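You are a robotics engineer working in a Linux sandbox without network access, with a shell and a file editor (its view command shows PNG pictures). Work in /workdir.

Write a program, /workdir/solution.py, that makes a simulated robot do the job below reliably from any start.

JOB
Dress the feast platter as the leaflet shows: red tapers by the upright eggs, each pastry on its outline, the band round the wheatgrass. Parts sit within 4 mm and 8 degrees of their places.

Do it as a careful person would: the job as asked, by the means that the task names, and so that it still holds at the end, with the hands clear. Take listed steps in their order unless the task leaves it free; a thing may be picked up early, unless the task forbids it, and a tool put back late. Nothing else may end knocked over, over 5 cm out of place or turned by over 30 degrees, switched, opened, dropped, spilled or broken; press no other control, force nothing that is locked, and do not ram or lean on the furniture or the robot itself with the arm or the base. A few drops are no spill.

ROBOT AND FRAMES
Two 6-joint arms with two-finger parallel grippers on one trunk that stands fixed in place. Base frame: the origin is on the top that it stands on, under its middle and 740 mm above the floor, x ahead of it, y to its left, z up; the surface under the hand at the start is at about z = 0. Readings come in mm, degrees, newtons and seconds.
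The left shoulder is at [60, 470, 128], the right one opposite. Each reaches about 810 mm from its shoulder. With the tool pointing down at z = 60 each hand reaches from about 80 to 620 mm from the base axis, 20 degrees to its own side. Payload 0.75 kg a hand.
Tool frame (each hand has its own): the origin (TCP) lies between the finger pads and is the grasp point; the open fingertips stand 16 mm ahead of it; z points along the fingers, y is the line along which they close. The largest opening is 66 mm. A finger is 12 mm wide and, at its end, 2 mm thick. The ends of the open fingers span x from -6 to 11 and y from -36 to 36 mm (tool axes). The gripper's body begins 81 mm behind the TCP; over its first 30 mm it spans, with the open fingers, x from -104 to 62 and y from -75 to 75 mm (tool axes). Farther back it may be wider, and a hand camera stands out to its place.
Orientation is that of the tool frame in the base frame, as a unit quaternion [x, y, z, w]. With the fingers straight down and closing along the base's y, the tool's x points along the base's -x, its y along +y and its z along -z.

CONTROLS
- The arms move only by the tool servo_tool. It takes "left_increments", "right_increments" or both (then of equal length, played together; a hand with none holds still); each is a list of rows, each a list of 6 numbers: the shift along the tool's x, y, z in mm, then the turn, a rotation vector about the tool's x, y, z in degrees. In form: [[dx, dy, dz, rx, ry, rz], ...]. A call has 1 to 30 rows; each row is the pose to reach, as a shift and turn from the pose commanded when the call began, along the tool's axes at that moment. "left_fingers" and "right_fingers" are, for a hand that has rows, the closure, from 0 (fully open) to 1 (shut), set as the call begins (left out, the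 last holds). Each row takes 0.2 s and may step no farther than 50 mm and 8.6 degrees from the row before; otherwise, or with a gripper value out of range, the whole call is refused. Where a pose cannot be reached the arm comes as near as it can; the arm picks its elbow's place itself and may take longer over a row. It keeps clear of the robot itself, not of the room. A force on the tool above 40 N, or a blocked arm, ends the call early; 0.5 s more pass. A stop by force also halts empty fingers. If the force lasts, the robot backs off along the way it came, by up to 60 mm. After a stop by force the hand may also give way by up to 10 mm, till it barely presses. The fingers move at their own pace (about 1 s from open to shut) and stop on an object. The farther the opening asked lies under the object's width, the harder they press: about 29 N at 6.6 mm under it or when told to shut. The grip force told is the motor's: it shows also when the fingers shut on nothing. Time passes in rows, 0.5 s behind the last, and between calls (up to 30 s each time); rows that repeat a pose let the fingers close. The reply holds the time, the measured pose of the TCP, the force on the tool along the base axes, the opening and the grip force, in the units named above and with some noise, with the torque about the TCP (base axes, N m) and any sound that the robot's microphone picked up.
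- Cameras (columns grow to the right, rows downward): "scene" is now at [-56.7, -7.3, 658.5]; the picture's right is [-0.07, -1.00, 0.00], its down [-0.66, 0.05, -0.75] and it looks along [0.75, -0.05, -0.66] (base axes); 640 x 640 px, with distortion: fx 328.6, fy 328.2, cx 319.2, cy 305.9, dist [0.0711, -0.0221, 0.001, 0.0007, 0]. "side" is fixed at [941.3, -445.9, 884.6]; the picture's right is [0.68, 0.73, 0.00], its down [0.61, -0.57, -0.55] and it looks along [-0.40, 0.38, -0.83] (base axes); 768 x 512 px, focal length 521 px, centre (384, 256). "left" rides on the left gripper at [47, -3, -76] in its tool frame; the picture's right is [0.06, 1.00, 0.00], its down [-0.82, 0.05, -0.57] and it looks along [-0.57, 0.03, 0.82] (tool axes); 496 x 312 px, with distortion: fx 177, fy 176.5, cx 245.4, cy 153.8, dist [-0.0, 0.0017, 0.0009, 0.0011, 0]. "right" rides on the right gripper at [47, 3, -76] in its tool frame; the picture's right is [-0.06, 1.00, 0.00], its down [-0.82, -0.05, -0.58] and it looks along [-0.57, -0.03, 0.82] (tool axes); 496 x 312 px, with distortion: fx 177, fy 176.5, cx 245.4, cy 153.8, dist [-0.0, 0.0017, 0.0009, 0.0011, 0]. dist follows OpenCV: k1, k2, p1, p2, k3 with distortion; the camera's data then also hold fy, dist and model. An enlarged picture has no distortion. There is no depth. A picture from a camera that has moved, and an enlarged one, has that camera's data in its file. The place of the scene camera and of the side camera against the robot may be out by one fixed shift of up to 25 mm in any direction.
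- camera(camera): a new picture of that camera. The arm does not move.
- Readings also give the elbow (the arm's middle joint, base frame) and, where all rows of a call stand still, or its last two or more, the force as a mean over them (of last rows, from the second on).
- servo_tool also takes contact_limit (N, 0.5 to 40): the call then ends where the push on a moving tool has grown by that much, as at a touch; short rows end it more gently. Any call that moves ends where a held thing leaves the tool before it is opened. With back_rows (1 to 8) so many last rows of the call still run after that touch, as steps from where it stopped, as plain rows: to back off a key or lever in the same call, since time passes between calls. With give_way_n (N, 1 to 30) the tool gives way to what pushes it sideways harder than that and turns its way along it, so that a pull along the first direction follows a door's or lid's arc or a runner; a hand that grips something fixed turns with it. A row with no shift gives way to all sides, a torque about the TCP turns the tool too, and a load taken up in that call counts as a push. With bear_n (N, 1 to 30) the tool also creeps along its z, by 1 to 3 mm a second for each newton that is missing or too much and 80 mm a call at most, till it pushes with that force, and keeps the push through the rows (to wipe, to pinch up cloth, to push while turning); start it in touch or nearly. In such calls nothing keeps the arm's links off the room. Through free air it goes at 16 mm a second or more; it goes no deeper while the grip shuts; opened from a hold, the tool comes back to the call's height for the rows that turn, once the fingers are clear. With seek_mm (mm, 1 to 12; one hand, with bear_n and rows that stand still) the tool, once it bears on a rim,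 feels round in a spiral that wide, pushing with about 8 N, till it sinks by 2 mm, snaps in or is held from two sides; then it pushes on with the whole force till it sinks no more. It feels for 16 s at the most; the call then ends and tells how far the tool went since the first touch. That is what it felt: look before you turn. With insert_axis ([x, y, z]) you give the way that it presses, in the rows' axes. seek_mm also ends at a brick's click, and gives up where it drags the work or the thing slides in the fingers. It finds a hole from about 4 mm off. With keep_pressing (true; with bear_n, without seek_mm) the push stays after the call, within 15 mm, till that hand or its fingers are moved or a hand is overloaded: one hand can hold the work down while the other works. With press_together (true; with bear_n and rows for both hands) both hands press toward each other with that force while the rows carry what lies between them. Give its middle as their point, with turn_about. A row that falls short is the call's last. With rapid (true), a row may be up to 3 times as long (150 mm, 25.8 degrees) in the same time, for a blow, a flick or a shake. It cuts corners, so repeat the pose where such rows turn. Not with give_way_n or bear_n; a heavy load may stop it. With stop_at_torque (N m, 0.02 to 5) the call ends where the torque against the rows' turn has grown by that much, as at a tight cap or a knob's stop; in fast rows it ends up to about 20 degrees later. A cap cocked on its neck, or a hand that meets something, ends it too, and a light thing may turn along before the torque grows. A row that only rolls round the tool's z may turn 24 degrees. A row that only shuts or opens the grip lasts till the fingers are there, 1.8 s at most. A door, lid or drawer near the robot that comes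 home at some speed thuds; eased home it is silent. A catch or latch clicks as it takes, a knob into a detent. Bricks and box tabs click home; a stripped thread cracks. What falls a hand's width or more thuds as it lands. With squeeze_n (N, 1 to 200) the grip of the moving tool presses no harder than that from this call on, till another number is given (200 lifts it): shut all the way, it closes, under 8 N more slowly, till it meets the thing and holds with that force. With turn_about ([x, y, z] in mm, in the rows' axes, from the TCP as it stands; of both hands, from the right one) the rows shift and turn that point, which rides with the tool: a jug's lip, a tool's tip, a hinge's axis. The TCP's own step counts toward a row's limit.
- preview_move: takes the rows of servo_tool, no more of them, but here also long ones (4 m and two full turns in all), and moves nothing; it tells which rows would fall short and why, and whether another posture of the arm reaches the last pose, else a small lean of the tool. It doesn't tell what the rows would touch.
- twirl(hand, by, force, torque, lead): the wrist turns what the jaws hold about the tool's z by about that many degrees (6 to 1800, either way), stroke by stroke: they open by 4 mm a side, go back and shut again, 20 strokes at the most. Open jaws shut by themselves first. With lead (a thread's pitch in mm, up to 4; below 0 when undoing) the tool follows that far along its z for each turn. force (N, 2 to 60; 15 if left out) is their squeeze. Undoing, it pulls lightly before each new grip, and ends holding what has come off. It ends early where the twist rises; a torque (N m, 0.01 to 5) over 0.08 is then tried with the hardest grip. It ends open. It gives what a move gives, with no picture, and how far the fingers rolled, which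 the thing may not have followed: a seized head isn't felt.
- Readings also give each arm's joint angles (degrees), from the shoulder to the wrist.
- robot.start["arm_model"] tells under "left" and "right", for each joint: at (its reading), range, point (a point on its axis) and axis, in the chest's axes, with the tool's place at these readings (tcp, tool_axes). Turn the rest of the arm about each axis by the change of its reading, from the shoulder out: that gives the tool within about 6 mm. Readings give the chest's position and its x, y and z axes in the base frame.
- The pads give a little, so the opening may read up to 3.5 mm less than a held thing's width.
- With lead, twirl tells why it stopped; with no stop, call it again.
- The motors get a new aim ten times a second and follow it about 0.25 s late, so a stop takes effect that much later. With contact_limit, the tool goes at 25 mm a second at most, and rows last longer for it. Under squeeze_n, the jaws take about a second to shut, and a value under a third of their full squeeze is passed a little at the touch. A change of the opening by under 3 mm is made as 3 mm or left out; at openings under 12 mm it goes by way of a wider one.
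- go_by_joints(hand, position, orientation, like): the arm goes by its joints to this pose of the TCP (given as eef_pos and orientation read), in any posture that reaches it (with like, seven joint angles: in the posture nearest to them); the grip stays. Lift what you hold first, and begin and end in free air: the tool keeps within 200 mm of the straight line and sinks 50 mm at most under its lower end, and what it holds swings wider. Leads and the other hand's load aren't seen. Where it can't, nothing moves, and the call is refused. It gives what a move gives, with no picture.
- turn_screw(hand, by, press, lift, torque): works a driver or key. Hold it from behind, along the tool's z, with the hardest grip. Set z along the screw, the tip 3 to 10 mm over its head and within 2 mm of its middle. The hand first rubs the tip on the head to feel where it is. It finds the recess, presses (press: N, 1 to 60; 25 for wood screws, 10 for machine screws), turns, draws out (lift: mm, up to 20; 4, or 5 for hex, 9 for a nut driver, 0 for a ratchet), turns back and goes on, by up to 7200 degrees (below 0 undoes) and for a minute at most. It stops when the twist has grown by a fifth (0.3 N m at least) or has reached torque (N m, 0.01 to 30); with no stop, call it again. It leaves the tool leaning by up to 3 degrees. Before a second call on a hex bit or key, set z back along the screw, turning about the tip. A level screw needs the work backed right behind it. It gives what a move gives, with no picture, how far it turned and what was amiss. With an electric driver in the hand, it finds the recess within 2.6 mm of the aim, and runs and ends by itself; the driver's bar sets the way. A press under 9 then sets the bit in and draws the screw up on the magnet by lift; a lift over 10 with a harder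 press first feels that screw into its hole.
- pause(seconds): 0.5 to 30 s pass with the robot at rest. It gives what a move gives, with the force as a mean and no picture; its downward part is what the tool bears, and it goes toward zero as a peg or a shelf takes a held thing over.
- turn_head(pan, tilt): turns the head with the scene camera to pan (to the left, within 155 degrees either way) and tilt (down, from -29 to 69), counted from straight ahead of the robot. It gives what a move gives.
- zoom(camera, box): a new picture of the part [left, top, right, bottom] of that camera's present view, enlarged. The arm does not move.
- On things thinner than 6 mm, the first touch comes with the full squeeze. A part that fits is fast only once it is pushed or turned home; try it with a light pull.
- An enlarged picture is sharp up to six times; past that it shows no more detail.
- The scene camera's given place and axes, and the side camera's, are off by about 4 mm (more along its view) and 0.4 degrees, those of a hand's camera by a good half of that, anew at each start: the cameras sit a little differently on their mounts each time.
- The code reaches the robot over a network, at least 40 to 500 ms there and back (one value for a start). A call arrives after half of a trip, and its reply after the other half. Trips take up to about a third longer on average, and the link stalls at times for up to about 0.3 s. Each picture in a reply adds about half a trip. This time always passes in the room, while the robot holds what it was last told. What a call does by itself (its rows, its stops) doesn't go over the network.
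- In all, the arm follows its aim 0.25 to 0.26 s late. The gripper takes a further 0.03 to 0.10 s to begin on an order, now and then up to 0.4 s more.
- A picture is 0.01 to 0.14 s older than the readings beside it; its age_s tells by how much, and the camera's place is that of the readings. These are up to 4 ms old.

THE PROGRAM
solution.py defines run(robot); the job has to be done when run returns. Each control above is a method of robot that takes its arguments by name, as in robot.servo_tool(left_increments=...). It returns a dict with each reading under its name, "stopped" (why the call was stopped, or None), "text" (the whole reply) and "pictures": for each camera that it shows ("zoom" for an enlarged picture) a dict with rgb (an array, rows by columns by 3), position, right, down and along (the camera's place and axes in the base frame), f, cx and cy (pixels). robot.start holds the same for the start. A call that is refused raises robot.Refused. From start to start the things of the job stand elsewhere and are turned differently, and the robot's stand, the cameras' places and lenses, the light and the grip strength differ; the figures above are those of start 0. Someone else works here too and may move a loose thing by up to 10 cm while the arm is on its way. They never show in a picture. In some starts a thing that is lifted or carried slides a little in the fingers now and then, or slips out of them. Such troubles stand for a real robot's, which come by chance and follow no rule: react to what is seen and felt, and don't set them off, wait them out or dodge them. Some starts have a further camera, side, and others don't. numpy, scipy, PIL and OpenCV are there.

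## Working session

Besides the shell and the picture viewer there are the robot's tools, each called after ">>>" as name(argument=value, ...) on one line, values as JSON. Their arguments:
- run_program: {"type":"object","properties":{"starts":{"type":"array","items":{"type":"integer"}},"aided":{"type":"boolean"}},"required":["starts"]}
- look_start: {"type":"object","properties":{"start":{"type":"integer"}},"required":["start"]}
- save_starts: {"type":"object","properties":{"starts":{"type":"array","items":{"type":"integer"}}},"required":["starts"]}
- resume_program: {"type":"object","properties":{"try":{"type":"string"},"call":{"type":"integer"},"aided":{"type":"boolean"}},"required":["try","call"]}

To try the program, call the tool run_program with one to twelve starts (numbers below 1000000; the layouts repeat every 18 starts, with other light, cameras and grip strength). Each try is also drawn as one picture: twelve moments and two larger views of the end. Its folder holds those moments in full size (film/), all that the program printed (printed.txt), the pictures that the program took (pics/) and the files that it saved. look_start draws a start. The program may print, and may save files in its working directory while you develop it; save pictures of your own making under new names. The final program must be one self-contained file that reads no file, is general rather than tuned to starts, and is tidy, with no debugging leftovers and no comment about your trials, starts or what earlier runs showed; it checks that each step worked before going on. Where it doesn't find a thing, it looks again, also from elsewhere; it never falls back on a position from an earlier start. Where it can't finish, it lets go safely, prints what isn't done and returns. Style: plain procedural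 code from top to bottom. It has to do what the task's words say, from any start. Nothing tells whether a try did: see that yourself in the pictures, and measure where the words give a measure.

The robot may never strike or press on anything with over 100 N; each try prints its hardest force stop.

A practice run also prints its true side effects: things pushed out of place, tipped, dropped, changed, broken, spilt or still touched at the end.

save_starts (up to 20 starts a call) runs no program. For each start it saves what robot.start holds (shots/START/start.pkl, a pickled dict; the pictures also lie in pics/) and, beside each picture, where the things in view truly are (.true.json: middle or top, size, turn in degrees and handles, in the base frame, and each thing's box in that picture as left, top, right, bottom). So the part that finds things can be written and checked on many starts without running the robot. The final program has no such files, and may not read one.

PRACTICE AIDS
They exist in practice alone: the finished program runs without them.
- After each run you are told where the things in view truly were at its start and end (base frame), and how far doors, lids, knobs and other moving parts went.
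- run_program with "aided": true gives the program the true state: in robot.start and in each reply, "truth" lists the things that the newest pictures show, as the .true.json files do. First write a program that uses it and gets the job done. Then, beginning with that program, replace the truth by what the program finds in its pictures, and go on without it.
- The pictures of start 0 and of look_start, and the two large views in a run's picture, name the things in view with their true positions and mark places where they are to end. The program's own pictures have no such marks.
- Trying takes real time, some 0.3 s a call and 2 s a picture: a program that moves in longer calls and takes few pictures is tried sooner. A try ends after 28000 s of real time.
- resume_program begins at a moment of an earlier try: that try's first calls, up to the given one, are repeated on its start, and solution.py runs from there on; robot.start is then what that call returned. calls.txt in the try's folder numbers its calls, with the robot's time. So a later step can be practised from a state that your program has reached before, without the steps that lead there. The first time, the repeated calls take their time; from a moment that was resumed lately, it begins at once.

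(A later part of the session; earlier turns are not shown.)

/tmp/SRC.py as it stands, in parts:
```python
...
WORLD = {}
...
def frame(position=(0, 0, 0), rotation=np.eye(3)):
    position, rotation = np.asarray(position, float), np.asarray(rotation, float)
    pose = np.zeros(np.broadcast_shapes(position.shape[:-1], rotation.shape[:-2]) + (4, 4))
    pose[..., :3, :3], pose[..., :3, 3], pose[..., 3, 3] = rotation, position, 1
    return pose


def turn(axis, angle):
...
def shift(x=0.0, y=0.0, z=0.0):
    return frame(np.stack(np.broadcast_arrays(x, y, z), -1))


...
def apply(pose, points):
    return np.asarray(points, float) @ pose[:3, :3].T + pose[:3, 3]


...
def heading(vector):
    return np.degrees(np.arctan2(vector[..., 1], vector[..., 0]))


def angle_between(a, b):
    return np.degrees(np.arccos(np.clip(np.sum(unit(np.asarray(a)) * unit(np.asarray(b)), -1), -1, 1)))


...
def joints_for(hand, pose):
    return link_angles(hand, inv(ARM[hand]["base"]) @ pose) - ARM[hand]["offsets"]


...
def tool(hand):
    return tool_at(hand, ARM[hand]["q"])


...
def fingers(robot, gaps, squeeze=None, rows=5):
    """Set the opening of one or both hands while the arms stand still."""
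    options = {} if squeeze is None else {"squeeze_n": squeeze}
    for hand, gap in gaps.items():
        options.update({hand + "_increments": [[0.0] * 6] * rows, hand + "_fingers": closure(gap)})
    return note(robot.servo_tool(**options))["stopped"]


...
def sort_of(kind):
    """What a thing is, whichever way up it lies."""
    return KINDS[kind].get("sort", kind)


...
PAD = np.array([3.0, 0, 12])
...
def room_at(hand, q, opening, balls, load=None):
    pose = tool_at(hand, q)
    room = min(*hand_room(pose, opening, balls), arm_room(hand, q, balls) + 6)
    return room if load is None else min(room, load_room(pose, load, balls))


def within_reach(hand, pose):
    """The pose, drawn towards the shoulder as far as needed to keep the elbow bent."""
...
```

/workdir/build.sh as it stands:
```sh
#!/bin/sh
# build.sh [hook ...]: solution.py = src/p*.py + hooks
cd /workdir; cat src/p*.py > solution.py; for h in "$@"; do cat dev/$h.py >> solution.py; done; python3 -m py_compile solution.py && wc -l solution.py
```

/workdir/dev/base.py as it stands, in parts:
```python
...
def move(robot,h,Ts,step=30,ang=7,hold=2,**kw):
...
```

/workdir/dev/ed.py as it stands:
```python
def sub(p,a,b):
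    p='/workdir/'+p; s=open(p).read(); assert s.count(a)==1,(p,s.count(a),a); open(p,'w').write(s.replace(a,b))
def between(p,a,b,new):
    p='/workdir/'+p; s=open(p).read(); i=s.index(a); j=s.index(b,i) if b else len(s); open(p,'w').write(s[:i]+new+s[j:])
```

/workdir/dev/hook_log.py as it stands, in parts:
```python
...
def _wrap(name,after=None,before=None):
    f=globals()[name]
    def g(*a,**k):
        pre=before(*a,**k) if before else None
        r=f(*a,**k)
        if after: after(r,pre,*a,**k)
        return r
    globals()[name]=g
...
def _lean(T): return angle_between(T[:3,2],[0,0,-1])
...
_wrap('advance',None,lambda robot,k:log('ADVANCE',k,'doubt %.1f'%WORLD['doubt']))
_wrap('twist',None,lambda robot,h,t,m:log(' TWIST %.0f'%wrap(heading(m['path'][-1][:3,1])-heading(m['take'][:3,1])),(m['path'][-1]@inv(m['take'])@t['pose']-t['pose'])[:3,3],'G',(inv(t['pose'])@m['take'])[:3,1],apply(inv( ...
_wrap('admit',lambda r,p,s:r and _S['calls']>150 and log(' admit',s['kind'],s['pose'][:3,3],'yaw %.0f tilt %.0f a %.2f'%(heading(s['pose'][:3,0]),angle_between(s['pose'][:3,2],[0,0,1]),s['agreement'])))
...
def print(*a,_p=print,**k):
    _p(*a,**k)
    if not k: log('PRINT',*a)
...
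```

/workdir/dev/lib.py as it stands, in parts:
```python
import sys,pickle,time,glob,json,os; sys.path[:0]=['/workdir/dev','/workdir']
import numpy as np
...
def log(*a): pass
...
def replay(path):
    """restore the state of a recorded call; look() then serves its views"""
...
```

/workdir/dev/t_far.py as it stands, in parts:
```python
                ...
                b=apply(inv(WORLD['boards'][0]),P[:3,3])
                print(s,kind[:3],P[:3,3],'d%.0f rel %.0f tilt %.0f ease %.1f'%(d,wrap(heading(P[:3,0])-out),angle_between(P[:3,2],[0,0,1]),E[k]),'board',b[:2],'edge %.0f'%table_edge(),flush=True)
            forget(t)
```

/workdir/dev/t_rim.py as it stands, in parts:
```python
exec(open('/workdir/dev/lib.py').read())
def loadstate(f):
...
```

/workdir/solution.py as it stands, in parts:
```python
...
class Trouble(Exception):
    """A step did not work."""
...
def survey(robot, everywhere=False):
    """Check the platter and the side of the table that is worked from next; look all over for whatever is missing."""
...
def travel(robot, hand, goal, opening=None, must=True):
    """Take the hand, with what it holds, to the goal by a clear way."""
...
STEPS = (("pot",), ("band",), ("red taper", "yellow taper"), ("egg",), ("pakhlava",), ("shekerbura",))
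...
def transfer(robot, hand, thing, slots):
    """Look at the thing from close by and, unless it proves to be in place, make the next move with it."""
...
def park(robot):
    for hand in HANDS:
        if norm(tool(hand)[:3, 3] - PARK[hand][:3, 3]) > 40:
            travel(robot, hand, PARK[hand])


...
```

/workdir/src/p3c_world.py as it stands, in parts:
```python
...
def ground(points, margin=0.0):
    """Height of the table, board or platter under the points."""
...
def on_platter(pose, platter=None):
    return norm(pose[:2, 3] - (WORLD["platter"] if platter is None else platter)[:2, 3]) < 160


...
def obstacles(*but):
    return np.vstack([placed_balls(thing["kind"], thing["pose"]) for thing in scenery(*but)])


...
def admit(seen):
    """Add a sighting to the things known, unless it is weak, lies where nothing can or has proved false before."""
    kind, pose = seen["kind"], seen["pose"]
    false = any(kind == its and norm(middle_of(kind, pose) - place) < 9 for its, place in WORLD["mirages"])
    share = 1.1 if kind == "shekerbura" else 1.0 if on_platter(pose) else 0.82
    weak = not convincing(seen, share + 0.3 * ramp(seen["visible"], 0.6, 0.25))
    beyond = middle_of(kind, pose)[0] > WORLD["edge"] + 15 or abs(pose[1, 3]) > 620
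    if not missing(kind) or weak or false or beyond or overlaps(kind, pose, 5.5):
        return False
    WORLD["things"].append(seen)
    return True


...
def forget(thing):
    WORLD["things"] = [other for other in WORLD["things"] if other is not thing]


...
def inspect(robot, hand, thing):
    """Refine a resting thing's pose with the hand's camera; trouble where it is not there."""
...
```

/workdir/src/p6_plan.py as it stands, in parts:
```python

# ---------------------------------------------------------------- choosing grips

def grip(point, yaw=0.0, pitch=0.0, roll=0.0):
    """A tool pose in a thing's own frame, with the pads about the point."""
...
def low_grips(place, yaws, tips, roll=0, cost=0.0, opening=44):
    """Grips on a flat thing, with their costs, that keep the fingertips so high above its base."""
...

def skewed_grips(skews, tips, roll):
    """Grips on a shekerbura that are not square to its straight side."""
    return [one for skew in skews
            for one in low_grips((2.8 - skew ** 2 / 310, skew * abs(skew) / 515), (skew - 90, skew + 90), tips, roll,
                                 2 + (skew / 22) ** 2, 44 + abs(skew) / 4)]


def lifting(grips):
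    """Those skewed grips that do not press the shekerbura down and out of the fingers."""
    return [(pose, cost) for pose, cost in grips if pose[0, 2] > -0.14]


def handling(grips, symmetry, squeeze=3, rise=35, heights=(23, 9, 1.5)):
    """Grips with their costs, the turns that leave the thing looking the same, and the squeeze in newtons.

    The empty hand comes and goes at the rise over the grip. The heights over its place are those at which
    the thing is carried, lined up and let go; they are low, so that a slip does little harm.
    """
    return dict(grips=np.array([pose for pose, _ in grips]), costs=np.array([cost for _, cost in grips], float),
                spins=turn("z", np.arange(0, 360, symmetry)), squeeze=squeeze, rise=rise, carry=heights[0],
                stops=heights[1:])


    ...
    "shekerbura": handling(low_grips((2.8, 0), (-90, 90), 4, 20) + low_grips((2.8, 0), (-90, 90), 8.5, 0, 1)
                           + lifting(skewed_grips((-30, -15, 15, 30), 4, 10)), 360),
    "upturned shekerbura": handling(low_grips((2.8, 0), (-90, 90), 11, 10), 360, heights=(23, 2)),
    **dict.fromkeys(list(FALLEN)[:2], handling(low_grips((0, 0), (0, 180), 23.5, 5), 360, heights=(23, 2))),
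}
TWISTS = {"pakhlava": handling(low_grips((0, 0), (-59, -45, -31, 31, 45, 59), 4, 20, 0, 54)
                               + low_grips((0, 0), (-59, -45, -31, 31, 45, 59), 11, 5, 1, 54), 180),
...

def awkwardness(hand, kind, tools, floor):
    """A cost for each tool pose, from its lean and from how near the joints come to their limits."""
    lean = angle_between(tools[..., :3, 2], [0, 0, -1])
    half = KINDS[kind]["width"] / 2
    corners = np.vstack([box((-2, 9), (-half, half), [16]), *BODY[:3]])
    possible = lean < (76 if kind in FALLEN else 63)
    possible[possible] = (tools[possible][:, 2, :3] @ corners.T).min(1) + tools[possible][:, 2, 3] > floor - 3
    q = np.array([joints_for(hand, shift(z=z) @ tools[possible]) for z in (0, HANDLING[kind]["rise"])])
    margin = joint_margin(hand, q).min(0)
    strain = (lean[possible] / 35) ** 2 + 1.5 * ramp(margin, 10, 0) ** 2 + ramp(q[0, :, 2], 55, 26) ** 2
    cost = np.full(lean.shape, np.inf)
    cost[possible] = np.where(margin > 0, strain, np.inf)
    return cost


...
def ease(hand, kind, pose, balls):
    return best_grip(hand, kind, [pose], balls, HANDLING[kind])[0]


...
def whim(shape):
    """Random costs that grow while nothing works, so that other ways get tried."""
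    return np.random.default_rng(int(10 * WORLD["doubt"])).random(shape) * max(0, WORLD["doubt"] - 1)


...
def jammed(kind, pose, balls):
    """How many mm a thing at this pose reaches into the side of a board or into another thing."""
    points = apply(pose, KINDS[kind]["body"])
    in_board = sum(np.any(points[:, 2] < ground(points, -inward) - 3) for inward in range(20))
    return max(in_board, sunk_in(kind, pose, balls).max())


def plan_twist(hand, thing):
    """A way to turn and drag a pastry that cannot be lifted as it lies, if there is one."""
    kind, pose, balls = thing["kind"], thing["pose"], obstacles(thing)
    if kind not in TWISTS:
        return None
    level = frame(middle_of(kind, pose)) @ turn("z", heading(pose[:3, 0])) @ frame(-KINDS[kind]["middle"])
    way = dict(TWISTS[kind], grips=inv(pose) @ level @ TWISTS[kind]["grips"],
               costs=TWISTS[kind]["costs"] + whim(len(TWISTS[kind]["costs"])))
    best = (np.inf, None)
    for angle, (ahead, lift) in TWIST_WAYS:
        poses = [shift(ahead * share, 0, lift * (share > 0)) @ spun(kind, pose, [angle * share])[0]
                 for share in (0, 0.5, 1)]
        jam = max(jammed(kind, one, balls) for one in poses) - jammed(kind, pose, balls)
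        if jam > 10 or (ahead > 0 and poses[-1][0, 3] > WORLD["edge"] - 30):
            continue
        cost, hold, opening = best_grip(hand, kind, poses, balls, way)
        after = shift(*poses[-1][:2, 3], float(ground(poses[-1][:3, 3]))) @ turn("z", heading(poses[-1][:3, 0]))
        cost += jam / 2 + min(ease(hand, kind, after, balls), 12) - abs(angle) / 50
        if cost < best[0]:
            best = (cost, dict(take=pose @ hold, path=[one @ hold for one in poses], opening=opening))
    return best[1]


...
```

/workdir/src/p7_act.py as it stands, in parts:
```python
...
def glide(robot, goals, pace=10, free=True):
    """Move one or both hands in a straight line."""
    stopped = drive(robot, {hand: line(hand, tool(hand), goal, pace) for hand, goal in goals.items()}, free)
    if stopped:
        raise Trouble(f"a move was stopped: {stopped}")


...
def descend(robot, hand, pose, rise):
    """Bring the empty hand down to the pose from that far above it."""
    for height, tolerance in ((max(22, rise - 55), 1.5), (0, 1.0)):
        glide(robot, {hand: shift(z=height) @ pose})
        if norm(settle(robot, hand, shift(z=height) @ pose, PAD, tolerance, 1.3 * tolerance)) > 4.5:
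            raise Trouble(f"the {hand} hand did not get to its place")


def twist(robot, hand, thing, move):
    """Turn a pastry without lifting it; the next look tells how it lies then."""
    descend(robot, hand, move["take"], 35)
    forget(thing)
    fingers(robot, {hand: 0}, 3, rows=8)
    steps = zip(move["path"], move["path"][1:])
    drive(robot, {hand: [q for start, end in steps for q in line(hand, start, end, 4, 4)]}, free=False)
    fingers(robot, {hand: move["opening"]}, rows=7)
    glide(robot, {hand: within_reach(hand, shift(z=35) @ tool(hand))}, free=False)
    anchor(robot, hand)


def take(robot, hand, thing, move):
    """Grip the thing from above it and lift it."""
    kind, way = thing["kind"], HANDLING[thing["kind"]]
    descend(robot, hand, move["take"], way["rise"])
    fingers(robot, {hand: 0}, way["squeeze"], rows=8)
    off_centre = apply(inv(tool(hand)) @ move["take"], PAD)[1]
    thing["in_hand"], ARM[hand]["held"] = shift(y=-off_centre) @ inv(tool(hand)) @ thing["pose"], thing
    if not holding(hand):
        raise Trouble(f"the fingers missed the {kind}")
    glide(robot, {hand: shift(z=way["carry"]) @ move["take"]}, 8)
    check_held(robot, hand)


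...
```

```bash
cd /workdir && cp -r src src_022 && cat > /tmp/e.py <<'EOF'
import sys; sys.path.insert(0,'/workdir/dev')
from ed import *
between('src/p6_plan.py','def skewed_grips','def handling','''def skewed_grips(skews):
    """Grips on a shekerbura that are not square to its straight side, yet do not press it out of the fingers."""
    return [(pose, cost) for skew in skews
            for pose, cost in low_grips((2.8 - skew ** 2 / 310, skew * abs(skew) / 515), (skew - 90, skew + 90), 4, 10,
                                        2 + (skew / 22) ** 2, 44 + abs(skew) / 4) if pose[0, 2] > -0.14]


''')
sub('src/p6_plan.py','lifting(skewed_grips((-30, -15, 15, 30), 4, 10))','skewed_grips((-30, -15, 15, 30))')
sub('src/p6_plan.py','"upturned shekerbura": handling(low_grips((2.8, 0), (-90, 90), 11, 10)','"upturned shekerbura": handling(low_grips((0, 0), (-90, 90), 11, 10)')
between('src/p6_plan.py','TWISTS = {','\n\ndef awkwardness','''PUSHING = handling(low_grips((0, 0), (0, 180), 4.5, 20, 0, 6) + low_grips((0, 0), (0, 180), 9, 20, 2, 6), 360)
# A push across a pastry: where along it, from how far off and how long, and how far that turns and moves it.
SHOVES = {"pakhlava": [(x, 24, 30, np.sign(x) * 45, 10) for x in (-22, 22)], "shekerbura": [(-11, 49, 55, -55, 35)]}
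''')
between('src/p6_plan.py','def plan_twist','\n\n# ------','''def plan_shove(hand, thing):
    """A push with the shut fingers that turns a pastry which cannot be lifted as it lies, if there is one."""
    kind, pose, balls = thing["kind"], thing["pose"], obstacles(thing)
    level, with_it = shift(*pose[:2, 3]) @ turn("z", heading(pose[:3, 0])), obstacles()
    pushes, best = list(itertools.product(SHOVES.get(sort_of(kind), ()), (-1, 1), (0, -20, 20))), (np.inf, None)
    for ((x, offset, length, angle, moved), side, skew), extra in zip(pushes, whim(len(pushes))):
        lane = level @ shift(x) @ turn("z", skew)
        after = frame(side * moved * lane[:3, 1]) @ level @ turn("z", side * angle)
        after = shift(z=float(ground(after[:3, 3]))) @ after
        if after[0, 3] > max(WORLD["edge"] - 40, pose[0, 3]):
            continue
        ends = lane @ shift(y=side * (length * np.linspace(0, 1, 4) - offset))
        floor = ground(ends[:, :3, 3]).max()
        tools = shift(z=floor) @ ends[:, None] @ PUSHING["grips"]
        cost = (awkwardness(hand, kind, tools, floor).max(0) + PUSHING["costs"] + extra + abs(skew) / 40 + floor / 4
                + min(ease(hand, kind, after, balls), 8) + jammed(kind, after, balls) / 4)
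        for k in np.argsort(cost)[:60]:
            way = [(shift(z=z) @ tools[0, k], with_it) for z in (0, 15)] + [(one, balls) for one in tools[1:, k]]
            if cost[k] < best[0] and all(room_at(hand, joints_for(hand, at), 0, there) > 2.5 for at, there in way):
                best = (cost[k], dict(take=tools[0, k], push=tools[-1, k], opening=0))
    return best[1]
''')
sub('src/p7_act.py','plan_twist(hand, thing)','plan_shove(hand, thing)')
between('src/p7_act.py','def twist(','\n\ndef take(','''def shove(robot, hand, thing, move):
    """Turn a pastry by a push at one end; the next look tells how it lies then."""
    descend(robot, hand, move["take"], 35)
    forget(thing)
    glide(robot, {hand: move["push"]}, 4, free=False)
    glide(robot, {hand: within_reach(hand, shift(z=35) @ tool(hand))})
''')
sub('src/p7_act.py','        twist(robot, hand, thing, move)','        shove(robot, hand, thing, move)')
sub('src/p3c_world.py','1.0 if on_platter(pose) else 0.82','1.0 if on_platter(pose) or "upturned" in kind else 0.82')
s=open('/workdir/dev/hook_log.py').read()
i=s.index("_wrap('twist'"); j=s.index('\n',i)
s=s[:i]+"""_wrap('shove',None,lambda robot,h,t,m:log(' SHOVE from',apply(m['take'],PAD),'by',(m['push']-m['take'])[:3,3],t['kind'],t['pose'][:3,3],'yaw %.0f tilt %.0f'%(heading(t['pose'][:3,0]),angle_between(t['pose'][:3,2],[0,0,1])),'lean %.0f'%_lean(m['take'])))"""+s[j:]
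open('/workdir/dev/hook_log.py','w').write(s)
EOF
python3 /tmp/e.py && sed -i 's/PINCH/SHOVE/' dev/brief.sh && cat > /tmp/t.py <<'EOF'
exec(open('/workdir/dev/lib.py').read())
for d in sorted(glob.glob('runs/022_*')):
  for f in sorted(glob.glob(d+'/rec*_inspect.pkl'))[:3]:
    r=replay(f); t=r['args'][1]
    try: inspect(None,'left',t)
    except Trouble as e: print(e); continue
    t0=time.time(); m=plan_shove('left',t)
    print(f[9:25],t['kind'][:4],t['pose'][:3,3],'yaw %.0f tilt %.0f'%(heading(t['pose'][:3,0]),angle_between(t['pose'][:3,2],[0,0,1])),'edge %.0f'%WORLD['edge'],None if m is None else (apply(m['take'],PAD),(m['push']-m['take'])[:3,3],round(angle_between(m['take'][:3,2],[0,0,-1]))),'%.1fs'%(time.time()-t0),flush=True)
EOF
python3 /tmp/t.py
```

```text
start100/rec0066 shek [686.6 212.5  15.5] yaw 148 tilt 27 edge 732 (array([721.6, 248.5,  11.2]), array([-28.7, -46.9,   0. ]), 35) 0.1s
start100/rec0084 shek [701.4 217.4  -0.1] yaw 165 tilt 1 edge 732 (array([716.3, 165.7,  11.9]), array([-4.8, 54.8,  0. ]), 50) 0.4s
start100/rec0107 shek [700.9 208.1  -0.1] yaw 166 tilt 1 edge 732 (array([717.1, 156.9,  11.9]), array([-6.2, 54.6,  0. ]), 50) 0.3s
start118/rec0066 shek [677.4 198.7  12.6] yaw 149 tilt 28 edge 725 (array([712.2, 235. ,  11.2]), array([-28.5, -47.1,   0. ]), 35) 0.4s
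start118/rec0085 shek [690.9 199.7  -0.2] yaw 165 tilt 1 edge 725 (array([705.6, 148. ,  11.9]), array([-4.6, 54.8,  0. ]), 50) 0.4s
start118/rec0104 shek [666.9 166.5  13.5] yaw 44 tilt 35 edge 725 (array([639.1, 203.6,  21.8]), array([ 22.3, -50.3,   0. ]), 45) 0.1s
start136/rec0066 shek [679.9 222.   12.4] yaw 150 tilt 27 edge 728 (array([713.7, 259.2,  11.2]), array([-27.3, -47.8,   0. ]), 35) 0.4s
start136/rec0088 shek [711.5 239.7   0.1] yaw 156 tilt 1 edge 728 (array([724.9, 284.2,  11.6]), array([ -3.7, -54.9,   0. ]), 45) 0.2s
start136/rec0115 shek [695.3 232.1   0.2] yaw 130 tilt 0 edge 728 (array([740.1, 254.9,  12.1]), array([-42.4, -35.1,   0. ]), 46) 0.1s
start154/rec0066 shek [702.  214.8   3.4] yaw 160 tilt 22 edge 732 (array([743.6, 249. ,  11.6]), array([-35. , -42.4,   0. ]), 45) 0.3s
start154/rec0088 shek [702.8 223.1  -0.1] yaw 175 tilt 1 edge 732 (array([718. , 270.9,  11.2]), array([ -4.8, -54.8,   0. ]), 35) 0.4s
start154/rec0107 shek [699.4 227.1  -0. ] yaw -146 tilt 1 edge 732 (array([720.3, 185.7,  12.1]), array([-13.3,  53.4,   0. ]), 46) 0.3s
start172/rec0066 shek [676.5 211.    6.1] yaw 160 tilt 26 edge 714 (array([718.2, 244.9,  11.6]), array([-35.2, -42.3,   0. ]), 45) 0.4s
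start172/rec0085 shek [682.2 215.1  -0.2] yaw 172 tilt 1 edge 714 (array([700. , 262.1,  11.4]), array([ -7.8, -54.4,   0. ]), 40) 0.4s
start172/rec0106 shek [677.9 226.4  -0.1] yaw -145 tilt 1 edge 714 (array([700. , 185.6,  12.1]), array([-14.7,  53. ,   0. ]), 46) 0.2s
start190/rec0066 shek [678.7 210.4  13.4] yaw 147 tilt 28 edge 725 (array([714.7, 245.4,  11.2]), array([-30.1, -46. ,   0. ]), 35) 0.2s
start190/rec0088 shek [692.4 211.    0.1] yaw 165 tilt 1 edge 725 (array([707.6, 159.4,  11.9]), array([-5.1, 54.8,  0. ]), 50) 0.3s
start190/rec0109 shek [690.6 227.4   0.4] yaw 165 tilt 1 edge 725 (array([705.5, 175.8,  11.9]), array([-4.8, 54.8,  0. ]), 50) 0.4s
start208/rec0066 shek [689.5 224.    5.5] yaw 163 tilt 24 edge 730 (array([729.6, 259.9,  11.6]), array([-33.2, -43.9,   0. ]), 45) 0.3s
start208/rec0084 shek [693.5 227.5  -0.1] yaw 167 tilt 1 edge 730 (array([710. , 176.3,  11.9]), array([-6.5, 54.6,  0. ]), 50) 0.4s
start208/rec0103 shek [701.1 239.3  -0. ] yaw -148 tilt 1 edge 730 (array([720.8, 197.3,  12.2]), array([-11.7,  53.7,   0. ]), 51) 0.1s
start226/rec0066 shek [697.1 207.5   5.8] yaw 162 tilt 26 edge 736 (array([737.6, 242.9,  11.6]), array([-33.7, -43.5,   0. ]), 45) 0.4s
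start226/rec0085 shek [701.4 215.5  -0.2] yaw 172 tilt 2 edge 736 (array([722.4, 166. ,  11.9]), array([-11.3,  53.8,   0. ]), 50) 0.4s
start226/rec0107 shek [699.5 213.2  -0. ] yaw -146 tilt 1 edge 736 (array([720.7, 171.9,  11.9]), array([-13.5,  53.3,   0. ]), 50) 0.3s
start64/rec0066_ shek [690.9 217.5   3.5] yaw 153 tilt 23 edge 731 (array([736.3, 246.3,  11.8]), array([-39.9, -37.9,   0. ]), 45) 0.3s
start64/rec0091_ shek [697.4 226.3  -0.2] yaw 172 tilt 1 edge 731 (array([718.1, 176.7,  12.1]), array([-11. ,  53.9,   0. ]), 46) 0.3s
start64/rec0108_ shek [692.3 243.8  -0.2] yaw -157 tilt 1 edge 731 (array([705.1, 199.2,  11.6]), array([-3. , 54.9,  0. ]), 45) 0.2s
start82/rec0066_ shek [689.6 213.9   2.5] yaw 153 tilt 23 edge 728 (array([735. , 242.6,  11.8]), array([-40. , -37.8,   0. ]), 45) 0.3s
start82/rec0088_ shek [691.2 222.6  -0.1] yaw 171 tilt 1 edge 728 (array([711.5, 172.8,  11.9]), array([-10.6,  54. ,   0. ]), 50) 0.4s
start82/rec0107_ shek [679.2 224.4   0. ] yaw -148 tilt 1 edge 728 (array([698.5, 182.3,  11.9]), array([-11.2,  53.8,   0. ]), 50) 0.3s
```

```bash
cd /workdir && cat > dev/hook_far.py <<'EOF'

_F=dict(n=0,done=False)
_take_stock=take_stock
def take_stock(robot):
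    _take_stock(robot); WORLD['abandoned']=list(STEPS[:5])
_wrap('shove',lambda *a:_F.update(n=_F['n']+1))
def advance(robot,kinds):
    moons=[t for t in WORLD['things'] if sort_of(t['kind'])=='shekerbura']
    log('ADVANCE',[(t['pose'][:3,3],round(heading(t['pose'][:3,0])),round(angle_between(t['pose'][:3,2],[0,0,1]))) for t in moons])
    far=[t for t in moons if t['pose'][0,3]>640]
    if not far: raise Trouble('not found')
    t=far[0]; n=_F['n']; transfer(robot,'left',t,[])
    if _F['n']==n:
        log('PRINT DONE shoves',n); WORLD['abandoned']=list(STEPS); park(robot)
        for t in [t for t in WORLD['things'] if t['kind']=='pakhlava']:
            m=plan_shove('left',t)
            if m:
                travel(robot,'left',shift(z=35)@m['take'],0); shove(robot,'left',t,m); park(robot); survey(robot,True)
                t=WORLD['things'][-1]; log('PRINT after',t['kind'],t['pose'][:3,3],heading(t['pose'][:3,0])); break
def print(*a,_p=print,**k):
    _p(*[str(x)[:100] for x in a],**k)
EOF
./build.sh hook_log hook_far && python3 -c "import ast;ast.parse(open('solution.py').read())"
```

```text
2333 solution.py
```

>>> run_program(starts=[10,28,46,64,82,100,118,136], aided=true)

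```text
start 10: the program ran to its end; ended at 392 s after 245 calls; force stops 0; side effects: none; picture: runs/023_start10/film.png
truly, at the start (base frame, mm): copper feast platter middle [499.0, -35.0, 13.0], turned 90.0 degrees; wheatgrass pot middle [498.0, -441.0, 59.0], turned 138.0 degrees; red band middle [515.0, -305.0, 19.0], turned 90.0 degrees; red taper middle [385.0, -435.0, 55.0], turned 90.0 degrees; red taper middle [385.0, -285.0, 55.0], turned 90.0 degrees; red taper middle [438.0, -360.0, 55.0], turned 90.0 degrees; yellow taper middle [385.0, -360.0, 55.0], turned 90.0 degrees; yellow taper middle [438.0, -435.0, 55.0], turned 90.0 degrees; yellow taper middle [438.0, -285.0, 55.0], turned 90.0 degrees; feast egg middle [688.0, -388.0, 27.0], turned 177.0 degrees; feast egg middle [600.0, -360.0, 39.0], turned 90.0 degrees; feast egg middle [600.0, -282.0, 39.0], turned 90.0 degrees; saffron pakhlava middle [417.0, 202.0, 24.0], turned 33.0 degrees; saffron pakhlava middle [428.0, 273.0, 24.0], turned -177.0 degrees; saffron pakhlava middle [424.0, 348.0, 24.0], turned -177.0 degrees; saffron pakhlava middle [528.0, 203.0, 24.0], turned -177.0 degrees
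truly, at the end (base frame, mm): copper feast platter middle [499.0, -35.0, 13.0], turned 89.0 degrees; wheatgrass pot middle [498.0, -441.0, 59.0], turned 138.0 degrees; red band middle [515.0, -305.0, 19.0], turned 90.0 degrees; red taper middle [385.0, -435.0, 55.0], turned 90.0 degrees; red taper middle [385.0, -285.0, 55.0], turned 90.0 degrees; red taper middle [438.0, -360.0, 55.0], turned 90.0 degrees; yellow taper middle [385.0, -360.0, 55.0], turned 90.0 degrees; yellow taper middle [438.0, -435.0, 55.0], turned 90.0 degrees; yellow taper middle [438.0, -285.0, 55.0], turned 90.0 degrees; feast egg middle [688.0, -388.0, 27.0], turned 177.0 degrees; feast egg middle [600.0, -360.0, 39.0], turned 90.0 degrees; feast egg middle [600.0, -282.0, 39.0], turned 90.0 degrees; saffron pakhlava middle [417.0, 202.0, 24.0], turned 33.0 degrees; saffron pakhlava middle [428.0, 273.0, 24.0], turned -177.0 degrees; saffron pakhlava middle [424.0, 348.0, 24.0], turned -177.0 degrees; saffron pakhlava middle [528.0, 203.0, 24.0], turned -177.0 degrees
Trouble: no way was found to move the shekerbura
Trouble: no way was found to move the shekerbura
Trouble: no way was found to move the shekerbura
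Trouble: no way was found to move the shekerbura
Trouble: no way was found to move the shekerbura
Trouble: no way was found to move the shekerbura
Trouble: no way was found to move the shekerbura
Not done: one pot is not in its place; one red taper is not in its place; one red taper is not in it

start 28: the program ran to its end; ended at 303 s after 219 calls; force stops 0; side effects: none; picture: runs/023_start28/film.png
truly, at the start (base frame, mm): copper feast platter middle [499.0, -35.0, 13.0], turned 89.0 degrees; wheatgrass pot middle [498.0, -441.0, 59.0], turned 138.0 degrees; red band middle [515.0, -305.0, 19.0], turned 90.0 degrees; red taper middle [385.0, -435.0, 55.0], turned 90.0 degrees; red taper middle [385.0, -285.0, 55.0], turned 90.0 degrees; red taper middle [438.0, -360.0, 55.0], turned 90.0 degrees; yellow taper middle [385.0, -360.0, 55.0], turned 90.0 degrees; yellow taper middle [438.0, -435.0, 55.0], turned 90.0 degrees; yellow taper middle [438.0, -285.0, 55.0], turned 90.0 degrees; feast egg middle [688.0, -388.0, 27.0], turned 177.0 degrees; feast egg middle [600.0, -360.0, 39.0], turned 90.0 degrees; feast egg middle [600.0, -282.0, 39.0], turned 90.0 degrees; saffron pakhlava middle [417.0, 202.0, 24.0], turned 33.0 degrees; saffron pakhlava middle [428.0, 273.0, 24.0], turned -177.0 degrees; saffron pakhlava middle [424.0, 348.0, 24.0], turned -177.0 degrees; saffron pakhlava middle [528.0, 203.0, 24.0], turned -177.0 degrees
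truly, at the end (base frame, mm): copper feast platter middle [499.0, -35.0, 13.0], turned 89.0 degrees; wheatgrass pot middle [498.0, -441.0, 59.0], turned 138.0 degrees; red band middle [515.0, -305.0, 19.0], turned 90.0 degrees; red taper middle [385.0, -435.0, 55.0], turned 90.0 degrees; red taper middle [385.0, -285.0, 55.0], turned 90.0 degrees; red taper middle [438.0, -360.0, 55.0], turned 90.0 degrees; yellow taper middle [385.0, -360.0, 55.0], turned 90.0 degrees; yellow taper middle [438.0, -435.0, 55.0], turned 90.0 degrees; yellow taper middle [438.0, -285.0, 55.0], turned 90.0 degrees; feast egg middle [688.0, -388.0, 27.0], turned 177.0 degrees; feast egg middle [600.0, -360.0, 39.0], turned 90.0 degrees; feast egg middle [600.0, -282.0, 39.0], turned 90.0 degrees; saffron pakhlava middle [417.0, 202.0, 24.0], turned 33.0 degrees; saffron pakhlava middle [428.0, 273.0, 24.0], turned -177.0 degrees; saffron pakhlava middle [424.0, 348.0, 24.0], turned -177.0 degrees; saffron pakhlava middle [528.0, 203.0, 24.0], turned -177.0 degrees
Trouble: no way was found to move the shekerbura
Trouble: no way was found to move the shekerbura
Trouble: no way was found to move the shekerbura
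Trouble: no way was found to move the shekerbura
Trouble: no way was found to move the shekerbura
Trouble: no way was found to move the shekerbura
Trouble: no way was found to move the shekerbura
Not done: one pot is not in its place; one red taper is not in its place; one red taper is not in it

start 46: the program ran to its end; ended at 426 s after 240 calls; force stops 0; side effects: none; picture: runs/023_start46/film.png
truly, at the start (base frame, mm): copper feast platter middle [499.0, -35.0, 13.0], turned 89.0 degrees; wheatgrass pot middle [498.0, -441.0, 59.0], turned 138.0 degrees; red band middle [515.0, -305.0, 19.0], turned 90.0 degrees; red taper middle [385.0, -435.0, 55.0], turned 90.0 degrees; red taper middle [385.0, -285.0, 55.0], turned 90.0 degrees; red taper middle [438.0, -360.0, 55.0], turned 90.0 degrees; yellow taper middle [385.0, -360.0, 55.0], turned 90.0 degrees; yellow taper middle [438.0, -435.0, 55.0], turned 90.0 degrees; yellow taper middle [438.0, -285.0, 55.0], turned 90.0 degrees; feast egg middle [688.0, -388.0, 27.0], turned 177.0 degrees; feast egg middle [600.0, -360.0, 39.0], turned 90.0 degrees; feast egg middle [600.0, -282.0, 39.0], turned 90.0 degrees; saffron pakhlava middle [417.0, 202.0, 24.0], turned 33.0 degrees; saffron pakhlava middle [428.0, 273.0, 24.0], turned -177.0 degrees; saffron pakhlava middle [424.0, 348.0, 24.0], turned -177.0 degrees; saffron pakhlava middle [528.0, 203.0, 24.0], turned -177.0 degrees
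truly, at the end (base frame, mm): copper feast platter middle [499.0, -35.0, 13.0], turned 89.0 degrees; wheatgrass pot middle [498.0, -441.0, 59.0], turned 138.0 degrees; red band middle [515.0, -305.0, 19.0], turned 90.0 degrees; red taper middle [385.0, -435.0, 55.0], turned 90.0 degrees; red taper middle [385.0, -285.0, 55.0], turned 90.0 degrees; red taper middle [438.0, -360.0, 55.0], turned 90.0 degrees; yellow taper middle [385.0, -360.0, 55.0], turned 90.0 degrees; yellow taper middle [438.0, -435.0, 55.0], turned 90.0 degrees; yellow taper middle [438.0, -285.0, 55.0], turned 90.0 degrees; feast egg middle [688.0, -388.0, 27.0], turned 177.0 degrees; feast egg middle [600.0, -360.0, 39.0], turned 90.0 degrees; feast egg middle [600.0, -282.0, 39.0], turned 90.0 degrees; saffron pakhlava middle [417.0, 202.0, 24.0], turned 33.0 degrees; saffron pakhlava middle [428.0, 273.0, 24.0], turned -177.0 degrees; saffron pakhlava middle [424.0, 348.0, 24.0], turned -177.0 degrees; saffron pakhlava middle [528.0, 203.0, 24.0], turned -177.0 degrees
Trouble: no way was found to move the shekerbura
Trouble: no way was found to move the shekerbura
Trouble: no way was found to move the shekerbura
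Trouble: no way was found to move the shekerbura
Trouble: no way was found to move the shekerbura
Trouble: no way was found to move the shekerbura
Trouble: no way was found to move the shekerbura
Not done: one pot is not in its place; one red taper is not in its place; one red taper is not in it

start 64: the program ran to its end; ended at 166 s after 153 calls; force stops 0; side effects: none; picture: runs/023_start64/film.png
truly, at the start (base frame, mm): copper feast platter middle [499.0, -35.0, 13.0], turned 89.0 degrees; wheatgrass pot middle [498.0, -441.0, 59.0], turned 138.0 degrees; red band middle [515.0, -305.0, 19.0], turned 90.0 degrees; red taper middle [385.0, -435.0, 55.0], turned 90.0 degrees; red taper middle [385.0, -285.0, 55.0], turned 90.0 degrees; red taper middle [438.0, -360.0, 55.0], turned 90.0 degrees; yellow taper middle [385.0, -360.0, 55.0], turned 90.0 degrees; yellow taper middle [438.0, -435.0, 55.0], turned 90.0 degrees; yellow taper middle [438.0, -285.0, 55.0], turned 90.0 degrees; feast egg middle [688.0, -388.0, 27.0], turned 177.0 degrees; feast egg middle [600.0, -360.0, 39.0], turned 90.0 degrees; feast egg middle [600.0, -282.0, 39.0], turned 90.0 degrees; saffron pakhlava middle [417.0, 202.0, 24.0], turned 33.0 degrees; saffron pakhlava middle [428.0, 273.0, 24.0], turned -177.0 degrees; saffron pakhlava middle [424.0, 348.0, 24.0], turned -177.0 degrees; saffron pakhlava middle [528.0, 203.0, 24.0], turned -177.0 degrees
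truly, at the end (base frame, mm): copper feast platter middle [499.0, -35.0, 13.0], turned 89.0 degrees; wheatgrass pot middle [498.0, -441.0, 59.0], turned 138.0 degrees; red band middle [515.0, -305.0, 19.0], turned 90.0 degrees; red taper middle [385.0, -435.0, 55.0], turned 90.0 degrees; red taper middle [385.0, -285.0, 55.0], turned 90.0 degrees; red taper middle [438.0, -360.0, 55.0], turned 90.0 degrees; yellow taper middle [385.0, -360.0, 55.0], turned 90.0 degrees; yellow taper middle [438.0, -435.0, 55.0], turned 90.0 degrees; yellow taper middle [438.0, -285.0, 55.0], turned 90.0 degrees; feast egg middle [688.0, -388.0, 27.0], turned 177.0 degrees; feast egg middle [600.0, -360.0, 39.0], turned 90.0 degrees; feast egg middle [600.0, -282.0, 39.0], turned 90.0 degrees; saffron pakhlava middle [417.0, 202.0, 24.0], turned 33.0 degrees; saffron pakhlava middle [428.0, 273.0, 24.0], turned -177.0 degrees; saffron pakhlava middle [424.0, 348.0, 24.0], turned -177.0 degrees; saffron pakhlava middle [528.0, 203.0, 24.0], turned -177.0 degrees
Trouble: no way was found to move the shekerbura
Trouble: no way was found to move the shekerbura
Trouble: no way was found to move the shekerbura
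Trouble: no way was found to move the shekerbura
Trouble: no way was found to move the shekerbura
Trouble: no way was found to move the shekerbura
Trouble: no way was found to move the shekerbura
Trouble: no way was found to move the shekerbura
Trouble: no way was found to move the shekerbura
Not done: one pot is not in its place; one red taper is not in its place; one red taper is not in it

start 82: the program ran to its end; ended at 530 s after 270 calls; force stops 0; side effects: none; picture: runs/023_start82/film.png
truly, at the start (base frame, mm): copper feast platter middle [499.0, -35.0, 13.0], turned 89.0 degrees; wheatgrass pot middle [498.0, -441.0, 59.0], turned 138.0 degrees; red band middle [515.0, -305.0, 19.0], turned 90.0 degrees; red taper middle [385.0, -435.0, 55.0], turned 90.0 degrees; red taper middle [385.0, -285.0, 55.0], turned 90.0 degrees; red taper middle [438.0, -360.0, 55.0], turned 90.0 degrees; yellow taper middle [385.0, -360.0, 55.0], turned 90.0 degrees; yellow taper middle [438.0, -435.0, 55.0], turned 90.0 degrees; yellow taper middle [438.0, -285.0, 55.0], turned 90.0 degrees; feast egg middle [688.0, -388.0, 27.0], turned 177.0 degrees; feast egg middle [600.0, -360.0, 39.0], turned 90.0 degrees; feast egg middle [600.0, -282.0, 39.0], turned 90.0 degrees; saffron pakhlava middle [417.0, 202.0, 24.0], turned 33.0 degrees; saffron pakhlava middle [428.0, 273.0, 24.0], turned -177.0 degrees; saffron pakhlava middle [424.0, 348.0, 24.0], turned -177.0 degrees; saffron pakhlava middle [528.0, 203.0, 24.0], turned -177.0 degrees
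truly, at the end (base frame, mm): copper feast platter middle [499.0, -35.0, 13.0], turned 89.0 degrees; wheatgrass pot middle [498.0, -441.0, 59.0], turned 138.0 degrees; red band middle [515.0, -305.0, 19.0], turned 90.0 degrees; red taper middle [385.0, -435.0, 55.0], turned 90.0 degrees; red taper middle [385.0, -285.0, 55.0], turned 90.0 degrees; red taper middle [438.0, -360.0, 55.0], turned 90.0 degrees; yellow taper middle [385.0, -360.0, 55.0], turned 90.0 degrees; yellow taper middle [438.0, -435.0, 55.0], turned 90.0 degrees; yellow taper middle [438.0, -285.0, 55.0], turned 90.0 degrees; feast egg middle [688.0, -388.0, 27.0], turned 177.0 degrees; feast egg middle [600.0, -360.0, 39.0], turned 90.0 degrees; feast egg middle [600.0, -282.0, 39.0], turned 90.0 degrees; saffron pakhlava middle [417.0, 202.0, 24.0], turned 33.0 degrees; saffron pakhlava middle [428.0, 273.0, 24.0], turned -177.0 degrees; saffron pakhlava middle [424.0, 348.0, 24.0], turned -177.0 degrees; saffron pakhlava middle [528.0, 203.0, 24.0], turned -177.0 degrees
Trouble: no way was found to move the shekerbura
Trouble: no way was found to move the shekerbura
Trouble: no way was found to move the shekerbura
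Trouble: no way was found to move the shekerbura
Trouble: no way was found to move the shekerbura
Trouble: no way was found to move the shekerbura
Not done: one pot is not in its place; one red taper is not in its place; one red taper is not in it

start 100: the program ran to its end; ended at 249 s after 148 calls; force stops 0; side effects: none; picture: runs/023_start100/film.png
truly, at the start (base frame, mm): copper feast platter middle [499.0, -35.0, 13.0], turned 89.0 degrees; wheatgrass pot middle [498.0, -441.0, 59.0], turned 138.0 degrees; red band middle [515.0, -305.0, 19.0], turned 90.0 degrees; red taper middle [385.0, -435.0, 55.0], turned 90.0 degrees; red taper middle [385.0, -285.0, 55.0], turned 90.0 degrees; red taper middle [438.0, -360.0, 55.0], turned 90.0 degrees; yellow taper middle [385.0, -360.0, 55.0], turned 90.0 degrees; yellow taper middle [438.0, -435.0, 55.0], turned 90.0 degrees; yellow taper middle [438.0, -285.0, 55.0], turned 90.0 degrees; feast egg middle [688.0, -388.0, 27.0], turned 177.0 degrees; feast egg middle [600.0, -360.0, 39.0], turned 90.0 degrees; feast egg middle [600.0, -282.0, 39.0], turned 90.0 degrees; saffron pakhlava middle [417.0, 202.0, 24.0], turned 33.0 degrees; saffron pakhlava middle [428.0, 273.0, 24.0], turned -177.0 degrees; saffron pakhlava middle [424.0, 348.0, 24.0], turned -177.0 degrees; saffron pakhlava middle [528.0, 203.0, 24.0], turned -177.0 degrees
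truly, at the end (base frame, mm): copper feast platter middle [499.0, -35.0, 13.0], turned 89.0 degrees; wheatgrass pot middle [498.0, -441.0, 59.0], turned 138.0 degrees; red band middle [515.0, -305.0, 19.0], turned 90.0 degrees; red taper middle [385.0, -435.0, 55.0], turned 90.0 degrees; red taper middle [385.0, -285.0, 55.0], turned 90.0 degrees; red taper middle [438.0, -360.0, 55.0], turned 90.0 degrees; yellow taper middle [385.0, -360.0, 55.0], turned 90.0 degrees; yellow taper middle [438.0, -435.0, 55.0], turned 90.0 degrees; yellow taper middle [438.0, -285.0, 55.0], turned 90.0 degrees; feast egg middle [688.0, -388.0, 27.0], turned 177.0 degrees; feast egg middle [600.0, -360.0, 39.0], turned 90.0 degrees; feast egg middle [600.0, -282.0, 39.0], turned 90.0 degrees; saffron pakhlava middle [417.0, 202.0, 24.0], turned 33.0 degrees; saffron pakhlava middle [436.0, 288.0, 24.0], turned 174.0 degrees; saffron pakhlava middle [424.0, 348.0, 24.0], turned -177.0 degrees; saffron pakhlava middle [528.0, 203.0, 24.0], turned -177.0 degrees
Not done: one pot is not in its place; one red taper is not in its place; one red taper is not in it

start 118: the program ran to its end; ended at 374 s after 180 calls; force stops 0; side effects: none; picture: runs/023_start118/film.png
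truly, at the start (base frame, mm): copper feast platter middle [499.0, -35.0, 13.0], turned 89.0 degrees; wheatgrass pot middle [498.0, -441.0, 59.0], turned 138.0 degrees; red band middle [515.0, -305.0, 19.0], turned 90.0 degrees; red taper middle [385.0, -435.0, 55.0], turned 90.0 degrees; red taper middle [385.0, -285.0, 55.0], turned 90.0 degrees; red taper middle [438.0, -360.0, 55.0], turned 90.0 degrees; yellow taper middle [385.0, -360.0, 55.0], turned 90.0 degrees; yellow taper middle [438.0, -435.0, 55.0], turned 90.0 degrees; yellow taper middle [438.0, -285.0, 55.0], turned 90.0 degrees; feast egg middle [688.0, -388.0, 27.0], turned 177.0 degrees; feast egg middle [600.0, -360.0, 39.0], turned 90.0 degrees; feast egg middle [600.0, -282.0, 39.0], turned 90.0 degrees; saffron pakhlava middle [417.0, 202.0, 24.0], turned 33.0 degrees; saffron pakhlava middle [428.0, 273.0, 24.0], turned -177.0 degrees; saffron pakhlava middle [424.0, 348.0, 24.0], turned -177.0 degrees; saffron pakhlava middle [528.0, 203.0, 24.0], turned -177.0 degrees
truly, at the end (base frame, mm): copper feast platter middle [499.0, -35.0, 13.0], turned 89.0 degrees; wheatgrass pot middle [498.0, -441.0, 59.0], turned 138.0 degrees; red band middle [515.0, -305.0, 19.0], turned 90.0 degrees; red taper middle [385.0, -435.0, 55.0], turned 90.0 degrees; red taper middle [385.0, -285.0, 55.0], turned 90.0 degrees; red taper middle [438.0, -360.0, 55.0], turned 90.0 degrees; yellow taper middle [385.0, -360.0, 55.0], turned 90.0 degrees; yellow taper middle [438.0, -435.0, 55.0], turned 90.0 degrees; yellow taper middle [438.0, -285.0, 55.0], turned 90.0 degrees; feast egg middle [688.0, -388.0, 27.0], turned 177.0 degrees; feast egg middle [600.0, -360.0, 39.0], turned 90.0 degrees; feast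 egg middle [600.0, -282.0, 39.0], turned 90.0 degrees; saffron pakhlava middle [417.0, 202.0, 24.0], turned 33.0 degrees; saffron pakhlava middle [478.0, 237.0, 24.0], turned -177.0 degrees; saffron pakhlava middle [424.0, 348.0, 24.0], turned -177.0 degrees; saffron pakhlava middle [528.0, 203.0, 24.0], turned -177.0 degrees
Not done: one pot is not in its place; one red taper is not in its place; one red taper is not in it

start 136: the program ran to its end; ended at 1079 s after 482 calls; force stops 0; side effects: none; picture: runs/023_start136/film.png
truly, at the start (base frame, mm): copper feast platter middle [499.0, -35.0, 13.0], turned 89.0 degrees; wheatgrass pot middle [498.0, -441.0, 59.0], turned 138.0 degrees; red band middle [515.0, -305.0, 19.0], turned 90.0 degrees; red taper middle [385.0, -435.0, 55.0], turned 90.0 degrees; red taper middle [385.0, -285.0, 55.0], turned 90.0 degrees; red taper middle [438.0, -360.0, 55.0], turned 90.0 degrees; yellow taper middle [385.0, -360.0, 55.0], turned 90.0 degrees; yellow taper middle [438.0, -435.0, 55.0], turned 90.0 degrees; yellow taper middle [438.0, -285.0, 55.0], turned 90.0 degrees; feast egg middle [688.0, -388.0, 27.0], turned 177.0 degrees; feast egg middle [600.0, -360.0, 39.0], turned 90.0 degrees; feast egg middle [600.0, -282.0, 39.0], turned 90.0 degrees; saffron pakhlava middle [417.0, 202.0, 24.0], turned 33.0 degrees; saffron pakhlava middle [428.0, 273.0, 24.0], turned -177.0 degrees; saffron pakhlava middle [424.0, 348.0, 24.0], turned -177.0 degrees; saffron pakhlava middle [528.0, 203.0, 24.0], turned -177.0 degrees
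truly, at the end (base frame, mm): copper feast platter middle [499.0, -35.0, 13.0], turned 89.0 degrees; wheatgrass pot middle [498.0, -441.0, 59.0], turned 138.0 degrees; red band middle [515.0, -305.0, 19.0], turned 90.0 degrees; red taper middle [385.0, -435.0, 55.0], turned 90.0 degrees; red taper middle [385.0, -285.0, 55.0], turned 90.0 degrees; red taper middle [438.0, -360.0, 55.0], turned 90.0 degrees; yellow taper middle [385.0, -360.0, 55.0], turned 90.0 degrees; yellow taper middle [438.0, -435.0, 55.0], turned 90.0 degrees; yellow taper middle [438.0, -285.0, 55.0], turned 90.0 degrees; feast egg middle [688.0, -388.0, 27.0], turned 177.0 degrees; feast egg middle [600.0, -360.0, 39.0], turned 90.0 degrees; feast egg middle [600.0, -282.0, 39.0], turned 90.0 degrees; saffron pakhlava middle [417.0, 202.0, 24.0], turned 33.0 degrees; saffron pakhlava middle [427.0, 273.0, 24.0], turned -177.0 degrees; saffron pakhlava middle [424.0, 348.0, 24.0], turned -177.0 degrees; saffron pakhlava middle [528.0, 203.0, 24.0], turned -177.0 degrees
Trouble: the shekerbura is not as it seemed
Trouble: not found
Trouble: not found
Not done: one pot is not in its place; one red taper is not in its place; one red taper is not in it
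```

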